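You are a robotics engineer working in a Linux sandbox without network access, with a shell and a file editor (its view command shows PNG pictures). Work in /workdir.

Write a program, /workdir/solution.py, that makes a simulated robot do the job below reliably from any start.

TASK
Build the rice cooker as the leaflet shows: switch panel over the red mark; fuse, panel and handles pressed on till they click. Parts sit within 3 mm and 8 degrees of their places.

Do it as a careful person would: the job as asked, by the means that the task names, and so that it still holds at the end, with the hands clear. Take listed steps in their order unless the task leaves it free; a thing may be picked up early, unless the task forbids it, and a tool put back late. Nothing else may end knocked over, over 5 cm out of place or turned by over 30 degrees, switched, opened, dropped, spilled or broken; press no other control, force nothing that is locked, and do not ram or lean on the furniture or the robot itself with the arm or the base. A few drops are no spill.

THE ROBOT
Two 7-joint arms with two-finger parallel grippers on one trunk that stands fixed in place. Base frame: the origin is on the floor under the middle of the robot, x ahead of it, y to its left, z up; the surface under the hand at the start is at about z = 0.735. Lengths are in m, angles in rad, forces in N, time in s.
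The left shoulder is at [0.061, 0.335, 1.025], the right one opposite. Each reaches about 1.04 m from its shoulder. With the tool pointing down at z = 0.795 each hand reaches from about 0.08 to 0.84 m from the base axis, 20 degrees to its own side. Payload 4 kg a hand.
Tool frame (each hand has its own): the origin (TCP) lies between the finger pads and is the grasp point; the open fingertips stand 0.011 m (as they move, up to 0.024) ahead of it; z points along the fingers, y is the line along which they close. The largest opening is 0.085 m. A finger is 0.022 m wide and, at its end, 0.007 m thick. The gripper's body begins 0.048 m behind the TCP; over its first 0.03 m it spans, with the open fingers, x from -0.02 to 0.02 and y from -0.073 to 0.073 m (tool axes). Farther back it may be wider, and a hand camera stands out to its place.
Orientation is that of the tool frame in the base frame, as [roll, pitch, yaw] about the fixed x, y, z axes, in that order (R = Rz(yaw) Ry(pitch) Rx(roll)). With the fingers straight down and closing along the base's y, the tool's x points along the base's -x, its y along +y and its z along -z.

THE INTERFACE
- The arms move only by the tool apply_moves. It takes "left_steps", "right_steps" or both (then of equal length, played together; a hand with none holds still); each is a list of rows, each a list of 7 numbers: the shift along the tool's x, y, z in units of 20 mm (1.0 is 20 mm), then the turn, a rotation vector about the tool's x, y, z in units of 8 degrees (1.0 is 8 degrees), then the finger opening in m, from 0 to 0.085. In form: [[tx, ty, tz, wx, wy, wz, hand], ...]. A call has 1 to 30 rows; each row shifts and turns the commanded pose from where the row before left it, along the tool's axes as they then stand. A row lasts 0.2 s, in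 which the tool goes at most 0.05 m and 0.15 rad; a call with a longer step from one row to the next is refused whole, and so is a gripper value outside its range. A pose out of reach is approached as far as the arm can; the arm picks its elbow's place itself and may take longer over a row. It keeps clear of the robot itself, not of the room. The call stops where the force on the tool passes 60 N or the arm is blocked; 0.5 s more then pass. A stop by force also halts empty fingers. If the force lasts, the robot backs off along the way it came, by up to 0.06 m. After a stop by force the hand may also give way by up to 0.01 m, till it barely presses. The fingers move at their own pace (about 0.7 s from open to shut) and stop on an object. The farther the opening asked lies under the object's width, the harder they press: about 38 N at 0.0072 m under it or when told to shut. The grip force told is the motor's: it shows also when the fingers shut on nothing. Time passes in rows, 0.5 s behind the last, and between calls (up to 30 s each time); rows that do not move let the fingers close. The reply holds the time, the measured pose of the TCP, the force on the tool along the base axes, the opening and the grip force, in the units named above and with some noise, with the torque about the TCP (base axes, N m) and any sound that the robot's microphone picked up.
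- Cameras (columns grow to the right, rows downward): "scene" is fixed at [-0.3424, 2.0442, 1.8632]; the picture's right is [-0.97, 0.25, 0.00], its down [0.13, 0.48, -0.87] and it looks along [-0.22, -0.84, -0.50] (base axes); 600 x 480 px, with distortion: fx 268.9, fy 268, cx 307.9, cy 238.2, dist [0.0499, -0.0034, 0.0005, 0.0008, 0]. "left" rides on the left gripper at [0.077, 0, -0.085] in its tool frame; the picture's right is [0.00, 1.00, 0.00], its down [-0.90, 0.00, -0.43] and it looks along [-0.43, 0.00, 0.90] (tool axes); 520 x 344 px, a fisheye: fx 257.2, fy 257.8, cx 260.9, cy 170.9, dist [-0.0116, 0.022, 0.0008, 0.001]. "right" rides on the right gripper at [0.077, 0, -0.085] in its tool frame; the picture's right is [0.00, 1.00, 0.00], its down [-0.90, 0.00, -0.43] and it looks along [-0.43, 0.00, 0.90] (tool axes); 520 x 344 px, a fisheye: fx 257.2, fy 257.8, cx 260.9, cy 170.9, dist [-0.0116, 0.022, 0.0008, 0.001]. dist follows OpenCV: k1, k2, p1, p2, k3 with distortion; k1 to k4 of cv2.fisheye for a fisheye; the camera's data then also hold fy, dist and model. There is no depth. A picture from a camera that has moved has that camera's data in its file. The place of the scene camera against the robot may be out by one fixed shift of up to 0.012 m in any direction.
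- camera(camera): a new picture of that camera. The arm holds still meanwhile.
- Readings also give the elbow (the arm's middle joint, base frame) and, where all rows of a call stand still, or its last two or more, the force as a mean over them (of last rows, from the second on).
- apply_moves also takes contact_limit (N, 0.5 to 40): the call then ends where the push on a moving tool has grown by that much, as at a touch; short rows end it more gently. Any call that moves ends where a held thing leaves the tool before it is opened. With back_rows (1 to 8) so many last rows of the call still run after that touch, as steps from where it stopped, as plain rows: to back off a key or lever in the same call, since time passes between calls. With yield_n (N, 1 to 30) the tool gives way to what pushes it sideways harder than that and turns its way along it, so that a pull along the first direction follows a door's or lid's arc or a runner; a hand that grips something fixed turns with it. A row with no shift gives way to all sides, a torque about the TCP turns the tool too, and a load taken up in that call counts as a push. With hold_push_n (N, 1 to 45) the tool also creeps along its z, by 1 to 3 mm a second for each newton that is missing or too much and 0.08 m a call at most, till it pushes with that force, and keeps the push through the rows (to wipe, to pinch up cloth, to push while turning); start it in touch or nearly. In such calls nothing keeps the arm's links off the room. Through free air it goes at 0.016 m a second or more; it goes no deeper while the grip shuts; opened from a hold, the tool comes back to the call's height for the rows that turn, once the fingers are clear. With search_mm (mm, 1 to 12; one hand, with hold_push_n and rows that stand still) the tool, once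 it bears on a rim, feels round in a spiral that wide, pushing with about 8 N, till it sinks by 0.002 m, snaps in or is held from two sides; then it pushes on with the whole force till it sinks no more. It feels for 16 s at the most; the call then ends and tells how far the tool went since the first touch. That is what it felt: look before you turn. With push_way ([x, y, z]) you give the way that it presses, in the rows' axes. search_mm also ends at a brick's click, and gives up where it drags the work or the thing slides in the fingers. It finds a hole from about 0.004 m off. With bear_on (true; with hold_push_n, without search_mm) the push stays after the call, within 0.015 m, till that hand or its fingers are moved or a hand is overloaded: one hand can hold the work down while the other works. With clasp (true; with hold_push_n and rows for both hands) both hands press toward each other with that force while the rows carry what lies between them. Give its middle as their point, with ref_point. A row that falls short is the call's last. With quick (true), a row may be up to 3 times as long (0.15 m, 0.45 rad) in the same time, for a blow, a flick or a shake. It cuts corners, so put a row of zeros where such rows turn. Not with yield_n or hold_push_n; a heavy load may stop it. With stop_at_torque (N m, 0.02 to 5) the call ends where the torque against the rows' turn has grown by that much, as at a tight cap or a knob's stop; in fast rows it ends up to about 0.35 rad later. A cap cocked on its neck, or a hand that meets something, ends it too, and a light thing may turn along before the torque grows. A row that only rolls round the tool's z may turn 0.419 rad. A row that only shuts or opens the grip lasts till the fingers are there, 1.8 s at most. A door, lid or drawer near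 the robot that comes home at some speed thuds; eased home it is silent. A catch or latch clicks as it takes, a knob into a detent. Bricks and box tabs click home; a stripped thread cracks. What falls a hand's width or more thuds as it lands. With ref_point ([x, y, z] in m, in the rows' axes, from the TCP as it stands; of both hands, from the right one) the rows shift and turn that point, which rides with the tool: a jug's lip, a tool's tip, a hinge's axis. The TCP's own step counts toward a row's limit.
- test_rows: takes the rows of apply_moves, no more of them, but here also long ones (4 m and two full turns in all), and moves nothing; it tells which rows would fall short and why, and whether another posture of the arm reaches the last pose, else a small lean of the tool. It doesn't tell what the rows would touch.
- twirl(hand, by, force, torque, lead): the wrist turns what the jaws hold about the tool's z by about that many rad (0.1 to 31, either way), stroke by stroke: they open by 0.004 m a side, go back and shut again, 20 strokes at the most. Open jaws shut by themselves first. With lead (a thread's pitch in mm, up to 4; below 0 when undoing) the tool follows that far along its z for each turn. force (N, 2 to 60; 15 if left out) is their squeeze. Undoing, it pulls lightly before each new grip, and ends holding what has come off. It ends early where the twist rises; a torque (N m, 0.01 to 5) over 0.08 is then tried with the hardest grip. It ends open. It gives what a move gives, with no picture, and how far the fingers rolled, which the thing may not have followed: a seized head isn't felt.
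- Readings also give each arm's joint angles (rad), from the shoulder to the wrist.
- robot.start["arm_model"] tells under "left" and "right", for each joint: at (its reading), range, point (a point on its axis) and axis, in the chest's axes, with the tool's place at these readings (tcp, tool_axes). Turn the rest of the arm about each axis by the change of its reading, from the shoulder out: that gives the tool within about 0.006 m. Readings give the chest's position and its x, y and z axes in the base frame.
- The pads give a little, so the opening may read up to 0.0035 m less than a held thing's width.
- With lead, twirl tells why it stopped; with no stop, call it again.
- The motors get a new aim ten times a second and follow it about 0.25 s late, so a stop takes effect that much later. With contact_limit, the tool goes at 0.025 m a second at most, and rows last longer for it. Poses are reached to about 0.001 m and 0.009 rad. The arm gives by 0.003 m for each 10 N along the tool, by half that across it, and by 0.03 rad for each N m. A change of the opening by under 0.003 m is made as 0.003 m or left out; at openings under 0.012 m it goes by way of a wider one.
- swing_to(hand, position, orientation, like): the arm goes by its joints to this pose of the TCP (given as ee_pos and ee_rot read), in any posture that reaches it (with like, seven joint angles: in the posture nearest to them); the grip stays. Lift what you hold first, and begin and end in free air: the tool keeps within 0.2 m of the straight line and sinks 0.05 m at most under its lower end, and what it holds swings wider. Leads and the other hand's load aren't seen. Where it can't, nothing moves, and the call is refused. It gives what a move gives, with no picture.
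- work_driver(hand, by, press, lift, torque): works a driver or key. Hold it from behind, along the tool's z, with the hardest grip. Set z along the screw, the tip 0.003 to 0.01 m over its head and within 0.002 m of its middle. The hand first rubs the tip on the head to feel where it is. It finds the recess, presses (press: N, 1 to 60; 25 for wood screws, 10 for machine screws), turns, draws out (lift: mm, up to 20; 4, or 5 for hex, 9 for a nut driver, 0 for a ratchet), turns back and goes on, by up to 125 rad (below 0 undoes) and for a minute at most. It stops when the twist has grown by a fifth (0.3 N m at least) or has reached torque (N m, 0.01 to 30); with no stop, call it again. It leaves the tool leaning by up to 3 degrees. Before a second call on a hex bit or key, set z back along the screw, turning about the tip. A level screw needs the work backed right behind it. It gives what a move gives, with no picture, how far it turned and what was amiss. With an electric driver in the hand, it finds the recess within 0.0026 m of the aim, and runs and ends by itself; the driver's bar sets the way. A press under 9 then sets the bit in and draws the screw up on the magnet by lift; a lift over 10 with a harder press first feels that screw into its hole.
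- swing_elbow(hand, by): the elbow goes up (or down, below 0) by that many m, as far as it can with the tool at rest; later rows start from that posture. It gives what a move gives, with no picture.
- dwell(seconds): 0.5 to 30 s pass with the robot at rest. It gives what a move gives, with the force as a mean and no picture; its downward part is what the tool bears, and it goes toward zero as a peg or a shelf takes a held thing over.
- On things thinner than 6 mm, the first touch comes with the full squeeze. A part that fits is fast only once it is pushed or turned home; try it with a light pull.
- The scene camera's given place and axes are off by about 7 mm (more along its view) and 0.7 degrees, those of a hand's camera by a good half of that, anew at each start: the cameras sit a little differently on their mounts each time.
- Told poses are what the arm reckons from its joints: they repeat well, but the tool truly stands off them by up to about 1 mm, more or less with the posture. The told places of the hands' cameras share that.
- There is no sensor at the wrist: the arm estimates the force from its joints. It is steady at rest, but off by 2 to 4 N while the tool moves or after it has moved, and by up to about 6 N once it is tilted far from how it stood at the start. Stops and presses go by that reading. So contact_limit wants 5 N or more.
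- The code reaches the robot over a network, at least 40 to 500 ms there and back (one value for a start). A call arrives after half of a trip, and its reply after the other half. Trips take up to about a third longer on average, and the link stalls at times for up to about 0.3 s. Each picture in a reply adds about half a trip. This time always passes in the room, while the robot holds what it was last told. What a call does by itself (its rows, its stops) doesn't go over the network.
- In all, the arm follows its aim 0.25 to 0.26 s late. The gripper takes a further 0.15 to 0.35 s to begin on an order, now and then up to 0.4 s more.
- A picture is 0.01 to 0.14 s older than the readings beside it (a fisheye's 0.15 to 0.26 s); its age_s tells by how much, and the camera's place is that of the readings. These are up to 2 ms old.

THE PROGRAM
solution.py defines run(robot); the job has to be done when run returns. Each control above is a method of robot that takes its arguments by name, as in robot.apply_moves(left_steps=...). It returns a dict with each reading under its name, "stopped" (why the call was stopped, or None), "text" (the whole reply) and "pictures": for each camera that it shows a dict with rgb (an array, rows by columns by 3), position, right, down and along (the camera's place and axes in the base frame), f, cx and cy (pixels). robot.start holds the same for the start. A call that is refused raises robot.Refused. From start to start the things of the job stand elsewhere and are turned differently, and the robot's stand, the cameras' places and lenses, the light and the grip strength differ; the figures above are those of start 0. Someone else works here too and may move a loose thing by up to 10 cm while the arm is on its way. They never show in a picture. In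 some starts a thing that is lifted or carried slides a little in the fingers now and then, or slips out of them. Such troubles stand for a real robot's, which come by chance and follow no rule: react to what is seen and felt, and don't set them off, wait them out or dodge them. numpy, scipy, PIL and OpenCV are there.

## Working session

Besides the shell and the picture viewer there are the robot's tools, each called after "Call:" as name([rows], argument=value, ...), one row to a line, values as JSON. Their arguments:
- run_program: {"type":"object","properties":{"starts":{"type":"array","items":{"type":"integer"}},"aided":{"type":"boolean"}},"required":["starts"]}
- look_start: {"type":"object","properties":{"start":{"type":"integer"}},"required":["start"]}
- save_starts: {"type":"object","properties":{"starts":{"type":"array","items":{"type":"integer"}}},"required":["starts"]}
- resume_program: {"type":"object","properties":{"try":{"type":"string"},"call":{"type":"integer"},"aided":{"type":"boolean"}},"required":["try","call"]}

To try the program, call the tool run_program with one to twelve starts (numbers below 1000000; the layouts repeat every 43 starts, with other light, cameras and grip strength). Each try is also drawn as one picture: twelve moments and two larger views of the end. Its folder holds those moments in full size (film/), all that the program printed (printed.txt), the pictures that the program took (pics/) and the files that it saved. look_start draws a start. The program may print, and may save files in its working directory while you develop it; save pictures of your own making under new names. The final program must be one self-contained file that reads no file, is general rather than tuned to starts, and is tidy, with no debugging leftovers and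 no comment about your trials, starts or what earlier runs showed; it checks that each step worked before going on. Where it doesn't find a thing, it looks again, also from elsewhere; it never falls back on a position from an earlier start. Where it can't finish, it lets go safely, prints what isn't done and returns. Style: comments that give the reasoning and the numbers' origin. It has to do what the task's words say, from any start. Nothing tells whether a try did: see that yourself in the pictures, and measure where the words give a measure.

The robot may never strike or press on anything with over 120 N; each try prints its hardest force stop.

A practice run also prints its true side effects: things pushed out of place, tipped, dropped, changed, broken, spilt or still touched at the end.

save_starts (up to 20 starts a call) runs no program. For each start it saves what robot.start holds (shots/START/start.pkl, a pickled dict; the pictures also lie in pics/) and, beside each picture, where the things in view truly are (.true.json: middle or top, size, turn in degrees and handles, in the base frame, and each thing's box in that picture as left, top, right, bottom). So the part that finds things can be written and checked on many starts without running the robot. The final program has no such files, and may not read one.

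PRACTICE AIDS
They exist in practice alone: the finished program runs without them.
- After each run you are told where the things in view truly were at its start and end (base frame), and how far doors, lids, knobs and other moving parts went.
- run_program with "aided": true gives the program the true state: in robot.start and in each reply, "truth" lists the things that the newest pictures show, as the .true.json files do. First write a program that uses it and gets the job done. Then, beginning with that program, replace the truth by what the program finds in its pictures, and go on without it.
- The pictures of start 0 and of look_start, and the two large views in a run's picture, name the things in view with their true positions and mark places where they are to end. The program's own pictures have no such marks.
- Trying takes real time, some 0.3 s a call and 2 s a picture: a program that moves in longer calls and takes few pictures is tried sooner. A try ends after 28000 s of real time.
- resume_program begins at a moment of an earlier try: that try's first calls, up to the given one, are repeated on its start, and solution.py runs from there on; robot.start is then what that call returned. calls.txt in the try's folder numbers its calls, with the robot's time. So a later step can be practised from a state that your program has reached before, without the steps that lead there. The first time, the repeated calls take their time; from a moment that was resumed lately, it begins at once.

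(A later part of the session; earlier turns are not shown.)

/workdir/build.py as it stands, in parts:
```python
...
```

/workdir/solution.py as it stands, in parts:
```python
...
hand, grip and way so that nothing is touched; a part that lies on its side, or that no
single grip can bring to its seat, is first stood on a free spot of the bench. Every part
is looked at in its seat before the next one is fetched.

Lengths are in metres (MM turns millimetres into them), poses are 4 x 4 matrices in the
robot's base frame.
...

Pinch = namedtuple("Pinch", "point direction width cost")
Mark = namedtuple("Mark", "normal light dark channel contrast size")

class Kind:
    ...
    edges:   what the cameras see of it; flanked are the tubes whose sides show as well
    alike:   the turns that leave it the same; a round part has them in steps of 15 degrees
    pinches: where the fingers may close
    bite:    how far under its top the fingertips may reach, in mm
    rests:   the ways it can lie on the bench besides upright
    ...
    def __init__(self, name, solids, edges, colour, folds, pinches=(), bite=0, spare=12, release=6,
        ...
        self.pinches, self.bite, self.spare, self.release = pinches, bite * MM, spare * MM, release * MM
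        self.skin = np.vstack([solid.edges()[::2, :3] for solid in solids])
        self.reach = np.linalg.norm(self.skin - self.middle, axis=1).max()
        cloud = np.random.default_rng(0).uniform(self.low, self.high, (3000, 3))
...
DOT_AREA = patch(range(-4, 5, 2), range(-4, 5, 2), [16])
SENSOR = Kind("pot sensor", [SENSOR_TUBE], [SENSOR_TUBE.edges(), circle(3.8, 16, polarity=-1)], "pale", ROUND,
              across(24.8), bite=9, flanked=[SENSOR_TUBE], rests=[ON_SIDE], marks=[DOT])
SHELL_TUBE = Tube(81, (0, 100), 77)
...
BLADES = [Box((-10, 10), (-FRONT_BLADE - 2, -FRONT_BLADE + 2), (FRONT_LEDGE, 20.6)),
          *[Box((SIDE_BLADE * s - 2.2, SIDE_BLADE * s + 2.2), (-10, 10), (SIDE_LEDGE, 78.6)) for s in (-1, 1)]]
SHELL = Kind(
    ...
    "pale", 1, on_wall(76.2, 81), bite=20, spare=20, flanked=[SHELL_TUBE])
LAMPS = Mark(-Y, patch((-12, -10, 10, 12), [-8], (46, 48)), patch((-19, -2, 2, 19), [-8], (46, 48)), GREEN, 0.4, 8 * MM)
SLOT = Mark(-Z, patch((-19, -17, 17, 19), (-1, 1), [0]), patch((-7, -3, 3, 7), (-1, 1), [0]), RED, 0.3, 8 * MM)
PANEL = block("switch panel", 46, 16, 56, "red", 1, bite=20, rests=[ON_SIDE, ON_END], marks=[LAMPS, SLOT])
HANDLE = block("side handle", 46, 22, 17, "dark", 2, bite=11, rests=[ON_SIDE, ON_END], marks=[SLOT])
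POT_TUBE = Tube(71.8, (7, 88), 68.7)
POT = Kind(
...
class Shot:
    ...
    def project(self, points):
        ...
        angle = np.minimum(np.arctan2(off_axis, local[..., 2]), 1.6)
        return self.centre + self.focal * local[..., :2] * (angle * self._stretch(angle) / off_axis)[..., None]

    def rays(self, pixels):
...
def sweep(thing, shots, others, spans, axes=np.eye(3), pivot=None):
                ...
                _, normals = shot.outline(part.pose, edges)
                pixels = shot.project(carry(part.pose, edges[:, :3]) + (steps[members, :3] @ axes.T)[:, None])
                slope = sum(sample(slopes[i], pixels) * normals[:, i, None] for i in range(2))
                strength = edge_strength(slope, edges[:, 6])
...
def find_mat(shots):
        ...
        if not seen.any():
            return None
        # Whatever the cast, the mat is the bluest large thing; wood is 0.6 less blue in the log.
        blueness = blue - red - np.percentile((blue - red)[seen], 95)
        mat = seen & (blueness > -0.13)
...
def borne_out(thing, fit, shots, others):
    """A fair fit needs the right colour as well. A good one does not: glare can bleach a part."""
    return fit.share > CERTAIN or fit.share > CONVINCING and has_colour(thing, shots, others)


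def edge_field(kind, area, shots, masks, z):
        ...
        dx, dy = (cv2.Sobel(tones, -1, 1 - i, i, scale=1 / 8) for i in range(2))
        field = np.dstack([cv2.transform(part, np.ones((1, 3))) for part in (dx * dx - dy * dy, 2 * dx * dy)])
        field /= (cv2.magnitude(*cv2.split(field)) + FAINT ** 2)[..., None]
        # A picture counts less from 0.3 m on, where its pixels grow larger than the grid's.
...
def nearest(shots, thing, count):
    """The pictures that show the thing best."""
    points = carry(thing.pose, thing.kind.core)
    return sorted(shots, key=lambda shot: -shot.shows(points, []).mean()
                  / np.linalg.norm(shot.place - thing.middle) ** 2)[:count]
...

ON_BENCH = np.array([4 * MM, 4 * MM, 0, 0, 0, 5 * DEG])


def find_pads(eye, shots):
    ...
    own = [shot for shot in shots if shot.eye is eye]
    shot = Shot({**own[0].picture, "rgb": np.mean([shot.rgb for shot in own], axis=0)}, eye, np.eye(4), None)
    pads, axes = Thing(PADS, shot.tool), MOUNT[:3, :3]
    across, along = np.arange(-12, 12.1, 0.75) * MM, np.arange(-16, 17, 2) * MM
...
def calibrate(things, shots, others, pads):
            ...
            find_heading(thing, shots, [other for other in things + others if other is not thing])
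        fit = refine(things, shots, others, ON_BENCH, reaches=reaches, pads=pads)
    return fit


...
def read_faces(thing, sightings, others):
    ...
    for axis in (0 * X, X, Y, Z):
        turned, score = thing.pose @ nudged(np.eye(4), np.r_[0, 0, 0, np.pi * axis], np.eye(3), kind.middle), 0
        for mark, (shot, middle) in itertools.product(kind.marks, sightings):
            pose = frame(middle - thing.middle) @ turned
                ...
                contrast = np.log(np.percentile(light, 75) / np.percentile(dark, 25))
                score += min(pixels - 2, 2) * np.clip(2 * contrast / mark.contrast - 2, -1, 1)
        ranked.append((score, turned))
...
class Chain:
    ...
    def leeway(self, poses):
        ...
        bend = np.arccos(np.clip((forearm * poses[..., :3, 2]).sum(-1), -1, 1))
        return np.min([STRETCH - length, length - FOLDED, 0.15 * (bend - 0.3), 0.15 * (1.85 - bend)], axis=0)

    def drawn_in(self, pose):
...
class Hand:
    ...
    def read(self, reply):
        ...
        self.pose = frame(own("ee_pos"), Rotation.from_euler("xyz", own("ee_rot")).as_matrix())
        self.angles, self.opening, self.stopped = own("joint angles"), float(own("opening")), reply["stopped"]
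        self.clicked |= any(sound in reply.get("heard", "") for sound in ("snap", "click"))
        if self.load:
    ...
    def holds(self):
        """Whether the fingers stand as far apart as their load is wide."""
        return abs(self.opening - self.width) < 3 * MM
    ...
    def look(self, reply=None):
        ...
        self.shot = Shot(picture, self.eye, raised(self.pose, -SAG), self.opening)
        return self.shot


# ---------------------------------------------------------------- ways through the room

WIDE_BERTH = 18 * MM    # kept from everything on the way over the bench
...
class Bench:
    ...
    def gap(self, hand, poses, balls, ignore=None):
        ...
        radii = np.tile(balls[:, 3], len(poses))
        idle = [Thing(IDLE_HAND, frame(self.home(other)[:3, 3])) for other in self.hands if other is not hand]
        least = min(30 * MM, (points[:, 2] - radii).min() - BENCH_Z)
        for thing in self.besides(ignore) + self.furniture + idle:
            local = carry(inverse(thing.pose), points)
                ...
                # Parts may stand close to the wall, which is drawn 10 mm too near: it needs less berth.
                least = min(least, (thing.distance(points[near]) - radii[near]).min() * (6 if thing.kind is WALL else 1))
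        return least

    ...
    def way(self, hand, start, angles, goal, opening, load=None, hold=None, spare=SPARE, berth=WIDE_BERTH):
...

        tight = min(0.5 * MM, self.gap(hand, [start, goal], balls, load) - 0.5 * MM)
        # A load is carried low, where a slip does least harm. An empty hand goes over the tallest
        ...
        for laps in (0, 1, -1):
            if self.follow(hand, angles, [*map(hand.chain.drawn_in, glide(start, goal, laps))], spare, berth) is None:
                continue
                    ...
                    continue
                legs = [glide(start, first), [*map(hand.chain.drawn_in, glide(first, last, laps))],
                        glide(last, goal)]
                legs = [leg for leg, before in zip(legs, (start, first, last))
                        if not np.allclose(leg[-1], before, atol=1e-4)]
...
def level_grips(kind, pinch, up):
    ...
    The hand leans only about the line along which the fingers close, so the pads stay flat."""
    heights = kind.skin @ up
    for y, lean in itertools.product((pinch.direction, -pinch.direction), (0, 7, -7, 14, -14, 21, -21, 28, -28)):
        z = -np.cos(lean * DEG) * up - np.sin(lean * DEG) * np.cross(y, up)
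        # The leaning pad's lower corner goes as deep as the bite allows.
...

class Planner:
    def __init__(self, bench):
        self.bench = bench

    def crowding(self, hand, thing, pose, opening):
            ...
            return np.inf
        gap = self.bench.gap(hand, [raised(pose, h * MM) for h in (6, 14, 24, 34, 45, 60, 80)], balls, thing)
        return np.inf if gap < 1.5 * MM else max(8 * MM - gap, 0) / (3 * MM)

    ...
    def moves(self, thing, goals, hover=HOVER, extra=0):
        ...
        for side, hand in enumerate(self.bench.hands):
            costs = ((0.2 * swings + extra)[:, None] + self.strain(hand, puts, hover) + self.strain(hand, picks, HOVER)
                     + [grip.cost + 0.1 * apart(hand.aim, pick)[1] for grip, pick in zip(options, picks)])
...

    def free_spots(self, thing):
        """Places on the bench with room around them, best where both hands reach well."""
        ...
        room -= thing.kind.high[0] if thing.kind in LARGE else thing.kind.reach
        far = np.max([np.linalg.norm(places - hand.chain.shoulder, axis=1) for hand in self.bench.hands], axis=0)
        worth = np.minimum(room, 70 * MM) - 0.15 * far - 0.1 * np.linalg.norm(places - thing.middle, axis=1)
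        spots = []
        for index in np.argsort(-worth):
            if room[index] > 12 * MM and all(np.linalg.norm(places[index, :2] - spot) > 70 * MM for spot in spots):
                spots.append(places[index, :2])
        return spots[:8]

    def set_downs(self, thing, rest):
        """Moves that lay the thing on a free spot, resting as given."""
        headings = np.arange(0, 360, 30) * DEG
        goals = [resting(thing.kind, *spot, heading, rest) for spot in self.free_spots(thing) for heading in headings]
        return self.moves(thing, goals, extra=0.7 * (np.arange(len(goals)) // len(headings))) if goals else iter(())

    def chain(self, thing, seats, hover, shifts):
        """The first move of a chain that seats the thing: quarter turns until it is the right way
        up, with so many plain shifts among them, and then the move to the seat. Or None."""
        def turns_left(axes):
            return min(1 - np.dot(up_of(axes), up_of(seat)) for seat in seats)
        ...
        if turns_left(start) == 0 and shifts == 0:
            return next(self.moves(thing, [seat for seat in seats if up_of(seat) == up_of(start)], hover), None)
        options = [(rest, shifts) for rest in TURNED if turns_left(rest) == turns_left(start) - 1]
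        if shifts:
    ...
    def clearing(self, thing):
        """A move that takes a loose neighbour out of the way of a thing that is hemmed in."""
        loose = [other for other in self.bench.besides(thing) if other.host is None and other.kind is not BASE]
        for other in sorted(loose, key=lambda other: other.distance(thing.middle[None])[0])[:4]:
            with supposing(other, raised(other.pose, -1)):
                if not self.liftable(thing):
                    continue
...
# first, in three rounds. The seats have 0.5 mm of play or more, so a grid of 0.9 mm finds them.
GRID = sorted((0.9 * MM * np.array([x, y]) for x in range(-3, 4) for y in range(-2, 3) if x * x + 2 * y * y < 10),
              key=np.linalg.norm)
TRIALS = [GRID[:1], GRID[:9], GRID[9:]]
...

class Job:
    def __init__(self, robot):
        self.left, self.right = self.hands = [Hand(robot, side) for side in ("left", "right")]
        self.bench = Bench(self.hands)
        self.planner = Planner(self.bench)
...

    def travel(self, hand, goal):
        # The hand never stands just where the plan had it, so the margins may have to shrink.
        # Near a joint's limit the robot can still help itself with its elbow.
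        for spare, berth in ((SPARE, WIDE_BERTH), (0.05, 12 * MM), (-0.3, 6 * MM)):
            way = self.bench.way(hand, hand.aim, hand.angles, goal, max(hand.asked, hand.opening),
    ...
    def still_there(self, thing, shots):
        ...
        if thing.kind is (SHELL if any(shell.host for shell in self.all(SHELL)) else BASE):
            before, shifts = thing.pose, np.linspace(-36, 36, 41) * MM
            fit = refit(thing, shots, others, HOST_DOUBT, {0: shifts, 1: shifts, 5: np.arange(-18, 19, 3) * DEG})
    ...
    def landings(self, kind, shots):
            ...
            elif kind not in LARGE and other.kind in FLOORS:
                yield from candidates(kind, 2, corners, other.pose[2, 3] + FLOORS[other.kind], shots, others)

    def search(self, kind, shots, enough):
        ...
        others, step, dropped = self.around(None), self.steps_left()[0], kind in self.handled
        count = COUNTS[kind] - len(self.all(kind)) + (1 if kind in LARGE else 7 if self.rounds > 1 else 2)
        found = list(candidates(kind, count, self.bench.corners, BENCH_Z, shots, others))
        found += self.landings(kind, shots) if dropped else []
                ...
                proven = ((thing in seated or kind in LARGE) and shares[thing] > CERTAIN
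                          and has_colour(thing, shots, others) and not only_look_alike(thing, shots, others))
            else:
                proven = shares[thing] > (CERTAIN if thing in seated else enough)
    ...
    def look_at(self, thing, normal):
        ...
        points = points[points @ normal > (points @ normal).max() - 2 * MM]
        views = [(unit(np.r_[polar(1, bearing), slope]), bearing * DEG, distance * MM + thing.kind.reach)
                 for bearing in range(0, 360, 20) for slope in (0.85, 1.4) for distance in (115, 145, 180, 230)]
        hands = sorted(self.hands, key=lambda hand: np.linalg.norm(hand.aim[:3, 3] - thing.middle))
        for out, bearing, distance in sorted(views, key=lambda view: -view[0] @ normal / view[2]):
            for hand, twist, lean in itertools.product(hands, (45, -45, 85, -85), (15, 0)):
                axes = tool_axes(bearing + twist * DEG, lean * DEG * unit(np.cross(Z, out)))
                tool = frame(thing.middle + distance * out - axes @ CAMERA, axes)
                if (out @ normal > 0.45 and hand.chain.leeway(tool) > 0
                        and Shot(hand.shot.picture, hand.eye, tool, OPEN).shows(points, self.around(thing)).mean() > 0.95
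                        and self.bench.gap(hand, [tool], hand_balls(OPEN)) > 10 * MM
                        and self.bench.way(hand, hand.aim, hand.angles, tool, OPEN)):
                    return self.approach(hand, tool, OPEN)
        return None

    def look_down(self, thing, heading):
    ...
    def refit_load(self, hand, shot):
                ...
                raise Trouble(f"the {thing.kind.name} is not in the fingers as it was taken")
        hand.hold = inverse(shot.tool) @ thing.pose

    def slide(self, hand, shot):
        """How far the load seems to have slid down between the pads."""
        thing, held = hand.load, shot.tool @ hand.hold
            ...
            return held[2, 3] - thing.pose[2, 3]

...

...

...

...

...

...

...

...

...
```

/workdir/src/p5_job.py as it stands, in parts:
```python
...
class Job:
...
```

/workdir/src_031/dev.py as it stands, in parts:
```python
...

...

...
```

```bash
cd /workdir && cp -r src src_032 && cat > e19.py <<'E'
from ed import *
sub(P0,'''single grip can bring to its seat, is first stood on a free spot of the bench. Every part
is looked at in its seat before the next one is fetched.
''','''single grip can bring to its seat, is first stood on a free spot of the bench. Every part
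is seen in its seat, or heard to click, before the next one is fetched. After any mishap the
whole bench is looked over again and the step begins anew.
''')
# shapes
sub(P1,'''SENSOR = Kind("pot sensor", [SENSOR_TUBE], [SENSOR_TUBE.edges(), circle(3.8, 16, polarity=-1)], "pale", ROUND,
              across(24.8), bite=9, flanked=[SENSOR_TUBE], rests=[ON_SIDE], marks=[DOT])''',
'''SENSOR = Kind("pot sensor", [SENSOR_TUBE], [SENSOR_TUBE.edges(), circle(3.8, 16, polarity=-1)], "pale",
              ROUND, across(24.8), bite=9, flanked=[SENSOR_TUBE], rests=[ON_SIDE], marks=[DOT])''')
sub(P1,'''          *[Box((SIDE_BLADE * s - 2.2, SIDE_BLADE * s + 2.2), (-10, 10), (SIDE_LEDGE, 78.6)) for s in (-1, 1)]]''',
'''          *[Box((x - 2.2, x + 2.2), (-10, 10), (SIDE_LEDGE, 78.6)) for x in (-SIDE_BLADE, SIDE_BLADE)]]''')
sub(P1,'''LAMPS = Mark(-Y, patch((-12, -10, 10, 12), [-8], (46, 48)), patch((-19, -2, 2, 19), [-8], (46, 48)), GREEN, 0.4, 8 * MM)
SLOT = Mark(-Z, patch((-19, -17, 17, 19), (-1, 1), [0]), patch((-7, -3, 3, 7), (-1, 1), [0]), RED, 0.3, 8 * MM)
''','''LAMPS = Mark(-Y, patch((-12, -10, 10, 12), [-8], (46, 48)), patch((-19, -2, 2, 19), [-8], (46, 48)),
             GREEN, 0.4, 8 * MM)
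SLOT = Mark(-Z, patch((-19, -17, 17, 19), (-1, 1), [0]), patch((-7, -3, 3, 7), (-1, 1), [0]),
            RED, 0.3, 8 * MM)
''')
sub(P1,'''Pinch = namedtuple("Pinch", "point direction width cost")
Mark =''','''# A line along which the fingers may close. Costs weigh the planner's choices against each other:
# 1 is about as bad as leaning the hand by 20 degrees, or as 3 mm less room for the fingers.
Pinch = namedtuple("Pinch", "point direction width cost")
# On the face with this normal, the light points outshine the dark ones by this contrast (in the
# log of one colour channel).
Mark =''')
sub(P1,'''    alike:   the turns that leave it the same; a round part has them in steps of 15 degrees
    pinches: where the fingers may close
''','''    folds:   how many turns about its axis leave it the same; a round part counts as having 24
    flips:   whether it is the same upside down
    pinches: where the fingers may close
''')
sub(P1,'''        self.skin = np.vstack([solid.edges()[::2, :3] for solid in solids])
''','''        # The skin is a set of points on its edges, the core one of points within it.
        self.skin = np.vstack([solid.edges()[::2, :3] for solid in solids])
''')
# vision
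sub(P2,'''        return self.centre + self.focal * local[..., :2] * (angle * self._stretch(angle) / off_axis)[..., None]
''','''        scale = angle * self._stretch(angle) / off_axis
        return self.centre + self.focal * local[..., :2] * scale[..., None]
''')
sub(P2,'''                pixels = shot.project(carry(part.pose, edges[:, :3]) + (steps[members, :3] @ axes.T)[:, None])
''','''                shifts = steps[members, :3] @ axes.T
                pixels = shot.project(carry(part.pose, edges[:, :3]) + shifts[:, None])
''')
sub(P2B,'''        field = np.dstack([cv2.transform(part, np.ones((1, 3))) for part in (dx * dx - dy * dy, 2 * dx * dy)])
''','''        doubled = dx * dx - dy * dy, 2 * dx * dy
        field = np.dstack([cv2.transform(part, np.ones((1, 3))) for part in doubled])
''')
sub(P2B,'''    shot = Shot({**own[0].picture, "rgb": np.mean([shot.rgb for shot in own], axis=0)}, eye, np.eye(4), None)
''','''    blend = np.mean([shot.rgb for shot in own], axis=0)
    shot = Shot({**own[0].picture, "rgb": blend}, eye, np.eye(4), None)
''')
sub(P2B,'''        turned, score = thing.pose @ nudged(np.eye(4), np.r_[0, 0, 0, np.pi * axis], np.eye(3), kind.middle), 0
''','''        turned = thing.pose @ nudged(np.eye(4), np.r_[0, 0, 0, np.pi * axis], np.eye(3), kind.middle)
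        score = 0
''')
sub(P2B,'''                score += min(pixels - 2, 2) * np.clip(''','''                # A mark counts in full from 4 pixels on: for the pose if it shows, else against it.
                score += min(pixels - 2, 2) * np.clip(''')
sub(P2B,'''        fit = refine(things, shots, others, ON_BENCH, reaches=reaches, pads=pads)
    return fit
''','''        refine(things, shots, others, ON_BENCH, reaches=reaches, pads=pads)
''')
sub(P2B,'''ON_BENCH = np.array([4 * MM, 4 * MM, 0, 0, 0, 5 * DEG])
''','''ON_BENCH = np.array([4 * MM, 4 * MM, 0, 0, 0, 5 * DEG])       # the doubt of a candidate's pose
''')
# arm
sub(P3,'''        return np.min([STRETCH - length, length - FOLDED, 0.15 * (bend - 0.3), 0.15 * (1.85 - bend)], axis=0)
''','''        margins = STRETCH - length, length - FOLDED, 0.15 * (bend - 0.3), 0.15 * (1.85 - bend)
        return np.min(margins, axis=0)
''')
sub(P3,'''        self.angles, self.opening, self.stopped = own("joint angles"), float(own("opening")), reply["stopped"]
''','''        self.angles, self.opening = own("joint angles"), float(own("opening"))
        self.stopped = reply["stopped"]
''')
sub(P3,'''        """Whether the fingers stand as far apart as their load is wide."""''','''        """Whether the fingers stand as far apart as their load is wide, less what the pads give."""''')
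# planner
sub(P4,'''        idle = [Thing(IDLE_HAND, frame(self.home(other)[:3, 3])) for other in self.hands if other is not hand]
''','''        idle = [Thing(IDLE_HAND, frame(self.home(other)[:3, 3]))
                for other in self.hands if other is not hand]
''')
sub(P4,'''                least = min(least, (thing.distance(points[near]) - radii[near]).min() * (6 if thing.kind is WALL else 1))
''','''                gap = (thing.distance(points[near]) - radii[near]).min()
                least = min(least, 6 * gap if thing.kind is WALL else gap)
''')
sub(P4,'''        tight = min(0.5 * MM,''','''        def reached(first, last, laps):
            return [hand.chain.drawn_in(pose) for pose in glide(first, last, laps)]

        # The way up and the way down may come as close to things as their ends do.
        tight = min(0.5 * MM,''')
sub(P4,'''[*map(hand.chain.drawn_in, glide(start, goal, laps))]''','reached(start, goal, laps)')
sub(P4,'''                legs = [glide(start, first), [*map(hand.chain.drawn_in, glide(first, last, laps))],
                        glide(last, goal)]
''','''                legs = [glide(start, first), reached(first, last, laps), glide(last, goal)]
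''')
sub(P4,'''    heights = kind.skin @ up
    for y, lean in itertools.product((pinch.direction, -pinch.direction), (0, 7, -7, 14, -14, 21, -21, 28, -28)):
''','''    heights, leans = kind.skin @ up, (0, 7, -7, 14, -14, 21, -21, 28, -28)
    for y, lean in itertools.product((pinch.direction, -pinch.direction), leans):
''')
sub(P4,'''        gap = self.bench.gap(hand, [raised(pose, h * MM) for h in (6, 14, 24, 34, 45, 60, 80)], balls, thing)
''','''        descent = [raised(pose, height * MM) for height in (6, 14, 24, 34, 45, 60, 80)]
        gap = self.bench.gap(hand, descent, balls, thing)
''')
sub(P4,'''class Planner:
    def __init__''','''class Planner:
    """Chooses the next move of a part: which hand, which grip, and where to."""

    def __init__''')
between(P4,'''            costs = ((0.2 * swings + extra)''','''    def free_spots''','''            # Turning the part or the hand costs a little, so that of equal moves the plainest wins.
            costs = ((0.2 * swings + extra)[:, None] + self.strain(hand, puts, hover)
                     + [grip.cost + 0.1 * apart(hand.aim, pick)[1] for grip, pick in zip(options, picks)]
                     + self.strain(hand, picks, HOVER))
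            queue += [(costs[goal, grip], False, side, goal, grip)
                      for goal, grip in np.argwhere(costs < np.inf)]
        heapq.heapify(queue)

        @cache
        def pick_crowding(hand, grip):
            return self.crowding(hand, thing, picks[grip], options[grip].opening)

        @cache
        def lifted(hand, grip):
            return self.visit(hand, hand.aim, hand.angles, picks[grip], HOVER, options[grip].opening)

        done, failures = set(), 0
        while queue and failures < 40:
            cost, checked, side, goal, grip = heapq.heappop(queue)
            hand, put, width = self.bench.hands[side], puts[goal, grip], options[grip].width
            if goal in done or pick_crowding(hand, grip) == np.inf:
                continue
            if not checked:
                cost += (pick_crowding(hand, grip) + self.blindness(thing, thing.pose, options[grip])
                         + self.crowding(hand, thing, put, width + thing.kind.release)
                         + self.blindness(thing, goals[goal], options[grip]))
                if cost < np.inf:
                    heapq.heappush(queue, (cost, True, side, goal, grip))
            elif lifted(hand, grip) is not None:
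                angles = self.visit(hand, raised(picks[grip], HOVER), lifted(hand, grip), put, hover,
                                    width, thing, inverse(options[grip].pose))
                home = self.bench.home(hand)
                if angles is not None and self.bench.way(hand, raised(put, hover), angles, home, width):
                    done.add(goal)
                    yield Move(thing, hand, options[grip], goals[goal])
                else:
                    failures += 1

''')
between(P4,'''        far = np.max(''','''    def chain(''','''        far = np.max([np.linalg.norm(places - hand.chain.shoulder, axis=1)
                      for hand in self.bench.hands], axis=0)
        worth = np.minimum(room, 70 * MM) - 0.15 * far - 0.1 * np.linalg.norm(places - thing.middle, axis=1)
        spots = []
        for index in np.argsort(-worth):
            place = places[index, :2]
            if room[index] > 12 * MM and all(np.linalg.norm(place - spot) > 70 * MM for spot in spots):
                spots.append(place)
        return spots[:8]

    def set_downs(self, thing, rest):
        """Moves that lay the thing on a free spot, resting as given; the better spots first."""
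        spots, headings = self.free_spots(thing), np.arange(0, 360, 30) * DEG
        goals = [resting(thing.kind, *spot, heading, rest) for spot in spots for heading in headings]
        if goals:
            yield from self.moves(thing, goals, extra=0.7 * np.arange(len(spots)).repeat(len(headings)))

''')
sub(P4,'''            return next(self.moves(thing, [seat for seat in seats if up_of(seat) == up_of(start)], hover), None)
''','''            same_side_up = [seat for seat in seats if up_of(seat) == up_of(start)]
            return next(self.moves(thing, same_side_up, hover), None)
''')
sub(P4,'''        loose = [other for other in self.bench.besides(thing) if other.host is None and other.kind is not BASE]
''','''        loose = [other for other in self.bench.besides(thing) if not other.host and other.kind is not BASE]
''')
sub(P4,'''            with supposing(other, raised(other.pose, -1)):
''','''            with supposing(other, raised(other.pose, -1)):    # as if it were gone
''')
# job
sub(P5,'''GRID = sorted((0.9 * MM * np.array([x, y]) for x in range(-3, 4) for y in range(-2, 3) if x * x + 2 * y * y < 10),
              key=np.linalg.norm)''','''GRID = sorted((0.9 * MM * np.array([x, y]) for x in range(-3, 4) for y in range(-2, 3)
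               if x * x + 2 * y * y < 10), key=np.linalg.norm)''')
between(P5,'''            before, shifts = thing.pose, np.linspace(-36''','''            note("still"''','''            before, swings = thing.pose, np.arange(-18, 19, 3) * DEG
            # A knock shifts it by a little; someone else may move it by up to 100 mm.
            for shifts in (np.linspace(-36, 36, 41) * MM, np.linspace(-110, 110, 101) * MM):
                fit = refit(thing, shots, others, HOST_DOUBT, {0: shifts, 1: shifts, 5: swings})
                if fit.share > CONVINCING:
                    break
''')
sub(P5,'''                yield from candidates(kind, 2, corners, other.pose[2, 3] + FLOORS[other.kind], shots, others)
''','''                floor = other.pose[2, 3] + FLOORS[other.kind]
                yield from candidates(kind, 2, corners, floor, shots, others)
''')
sub(P5,'''                          and has_colour(thing, shots, others) and not only_look_alike(thing, shots, others))
''','''                          and has_colour(thing, shots, others)
                          and not only_look_alike(thing, shots, others))
''')
sub(P5,'''        count = COUNTS[kind] - len(self.all(kind)) + (1 if kind in LARGE else 7 if self.rounds > 1 else 2)
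''','''        # A few more candidates are fitted than parts are missing, and yet more at a second look.
        count = COUNTS[kind] - len(self.all(kind)) + (1 if kind in LARGE else 7 if self.rounds > 1 else 2)
''')
between(P5,'''            points = carry(thing.pose, thing.kind.core)
            if (thing.host is None''','''                seen.append''','''            # Only what is near enough and in plain sight can be judged from one picture.
            near = np.linalg.norm(thing.middle - shot.place) < 0.25 + 2 * thing.kind.reach
            in_sight = shot.shows(carry(thing.pose, thing.kind.core), self.around(thing)).mean()
            if not thing.host and near and in_sight > (0.4 if thing.kind in LARGE else 0.9):
                with supposing(thing, thing.pose):
                    fit = refine([thing], [shot], self.around(thing), ON_BENCH / 2)
''')
between(P5,'''        views = [(unit(np.r_[polar(1, bearing)''','''        return None

    def look_down''','''        views = [(unit(np.r_[polar(1, bearing), slope]), bearing * DEG, distance * MM + thing.kind.reach)
                 for bearing in range(0, 360, 20) for slope in (0.85, 1.4)
                 for distance in (115, 145, 180, 230)]
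        hands = sorted(self.hands, key=lambda hand: np.linalg.norm(hand.aim[:3, 3] - thing.middle))
        for out, bearing, distance in sorted(views, key=lambda view: -view[0] @ normal / view[2]):
            for hand, twist, lean in itertools.product(hands, (45, -45, 85, -85), (15, 0)):
                axes = tool_axes(bearing + twist * DEG, lean * DEG * unit(np.cross(Z, out)))
                tool = frame(thing.middle + distance * out - axes @ CAMERA, axes)
                if (out @ normal > 0.45 and hand.chain.leeway(tool) > 0
                        and hand.imagine(tool).shows(points, self.around(thing)).mean() > 0.95
                        and self.bench.gap(hand, [tool], hand_balls(OPEN)) > 10 * MM
                        and self.bench.way(hand, hand.aim, hand.angles, tool, OPEN)):
                    return self.approach(hand, tool, OPEN)
''')
sub(P3,'''        return self.shot''','''        return self.shot

    def imagine(self, tool):
        """The camera as it would stand at another pose, to tell what would be in sight there."""
        return Shot(self.shot.picture, self.eye, tool, OPEN)''')
sub(P5,'''        hand.hold = inverse(shot.tool) @ thing.pose
''','''        hand.hold = inverse(shot.tool) @ thing.pose
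''')
sub(P5,'''        """How far the load seems to have slid down between the pads."""''','''        """How far the load seems to have slid down between the pads; 1 mm is within the error."""''')
sub(P5,'''            return held[2, 3] - thing.pose[2, 3]
''','''            length = held[2, 3] - thing.pose[2, 3]
        return length if length > 1.5 * MM else 0
''')
sub(P5,'''        return fit.share > (CONVINCING if thing.kind is SPRING else CERTAIN) and off < SEATED and twist < 5 * DEG
''','''        seen = fit.share > (CONVINCING if thing.kind is SPRING else CERTAIN)
        return seen and off < SEATED and twist < 5 * DEG
''')
sub(P5,'''        if step.kind is PANEL:      # it comes down 3 mm from the wall: if swung, its foot would catch the rim
''','''        # The panel comes down 3 mm from the shell: if it had swung, its foot would catch the rim.
        if step.kind is PANEL:
''')
sub(P5,'''                move = next(self.planner.set_downs(thing, levelled(thing.pose)), None) or self.planner.clearing(thing)
''','''                move = (next(self.planner.set_downs(thing, levelled(thing.pose)), None)
                        or self.planner.clearing(thing))
''')
between(P5,'''    def mount(self, step):''','''            # Pressing may have tipped''','''    def mount(self, step):
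        """Do one step of the leaflet, with the nearest part of its kind."""
        host = self.the(step.host)
        if step.kind is SHELL:
            self.make_way_for_shell(host.pose @ step.seat)
        loose = [thing for thing in self.all(step.kind) if not thing.host]
        if not loose:
            raise Trouble(f"the {step.kind.name} is not in sight")
        seat = host.pose @ step.seat
        thing = min(loose, key=lambda thing: apart(thing.pose, seat)[0])
        if step.host is SHELL and step.kind is not LID and apart(thing.pose, seat)[0] > NEAR:
''')
sub(P5,'''    def take(self, move):
        thing''','''    def take(self, move):
        """Look, grip and lift. The fingers are asked 8 mm too far, which gives their full force."""
        thing''')
sub(P5,'''    def let_go(self, hand):
        thing''','''    def let_go(self, hand):
        """The fingers open just enough, and fully only once they are clear of everything."""
        thing''')
sub(P5,'''    def shift(self, move):
''','''    def shift(self, move):
        """Carry a part to another place on the bench."""
''')
sub(P5,'''    def seat(self, move, step, host):
''','''    def seat(self, move, step, host):
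        """Carry a part to its seat. Returns whether it is done; pot and lid still need centring."""
''')
sub(P5,'''class Job:
    def __init__''','''class Job:
    """Both hands, what they know of the bench, and the work on it."""

    def __init__''')
sub(P5,'''    def travel(self, hand, goal):
        # The hand never stands just where the plan had it, so the margins may have to shrink.
        # Near a joint's limit the robot can still help itself with its elbow.
''','''    def travel(self, hand, goal):
        """The hand never stands just where the plan had it, so the margins may have to shrink.
        Near a joint's limit the robot can still help itself with its elbow."""
''')
E
python e19.py && sh final.sh && awk 'length>108{print length": "$0}' solution.py; sed -i 's/fit=calibrate(/fit=0;calibrate(/' t76.py; python t76.py 32:184
```

```text
32:184 0 [0.93 0.82 0.8  0.9  0.92] [array([-2.2,  0.8, -1. ]), array([ 2.4, -2.2,  3. ])] [array([-0.7, -0.2]), array([-0.7,  1.4]), array([-0.6,  0.5])]
```

```bash
cd /workdir && sed -i 's/np.linspace(-110, 110, 101) \* MM/np.linspace(-108, 108, 81) * MM/' src/p5_job.py && grep -n "still" runs/032_start190/dev.txt | grep "\[[0-9]*\] still" | cut -c1-100; cat > t78.py <<'E'
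from jl import *
import resource
import builtins
def note(*a): print('note',a[2])
import lib
for call in eval(__import__('sys').argv[1]):
    job,L,shots=job_at(32,190,call)
    S=[s for s in shots if s.call<=call][-10:]
    th=job.the(SHELL) if job.the(SHELL).host else job.the(BASE)
    job.still_there.__func__.__globals__['note']=note
    p0=th.pose;b=job.the(BASE)
    b.pose=nudged(b.pose,np.r_[.061,-.073,0,0,0,.2],np.eye(3),b.middle)
    t=time.time();job.still_there(th,S);print(th.kind.name,np.array(apart(th.pose,p0))/(MM,DEG),time.time()-t,resource.getrusage(0).ru_maxrss/1e3)
E
python t78.py "[$(grep -o '\[[0-9]*\] still' runs/032_start190/dev.txt | tr -d '[]a-z ' | paste -sd,)]"
```

```text
278:  [679] still shell 0.77/2041 d[-1.2  0.7  0. ] r[0. 0. 0.] | t-e [0.8 0.5 0. ] tilt 0
note Fit(share=np.float64(0.7644159684573681), count=2029)
shell [0.0187 0.0073] 28.78701949119568 401.912
```

```bash
cd /workdir && sed -i 's/KNOWN = {"stopped"/KNOWN = {"head pan, tilt", "stopped"/' src/dev.py && sh b.sh
```

```text
(no output)
```

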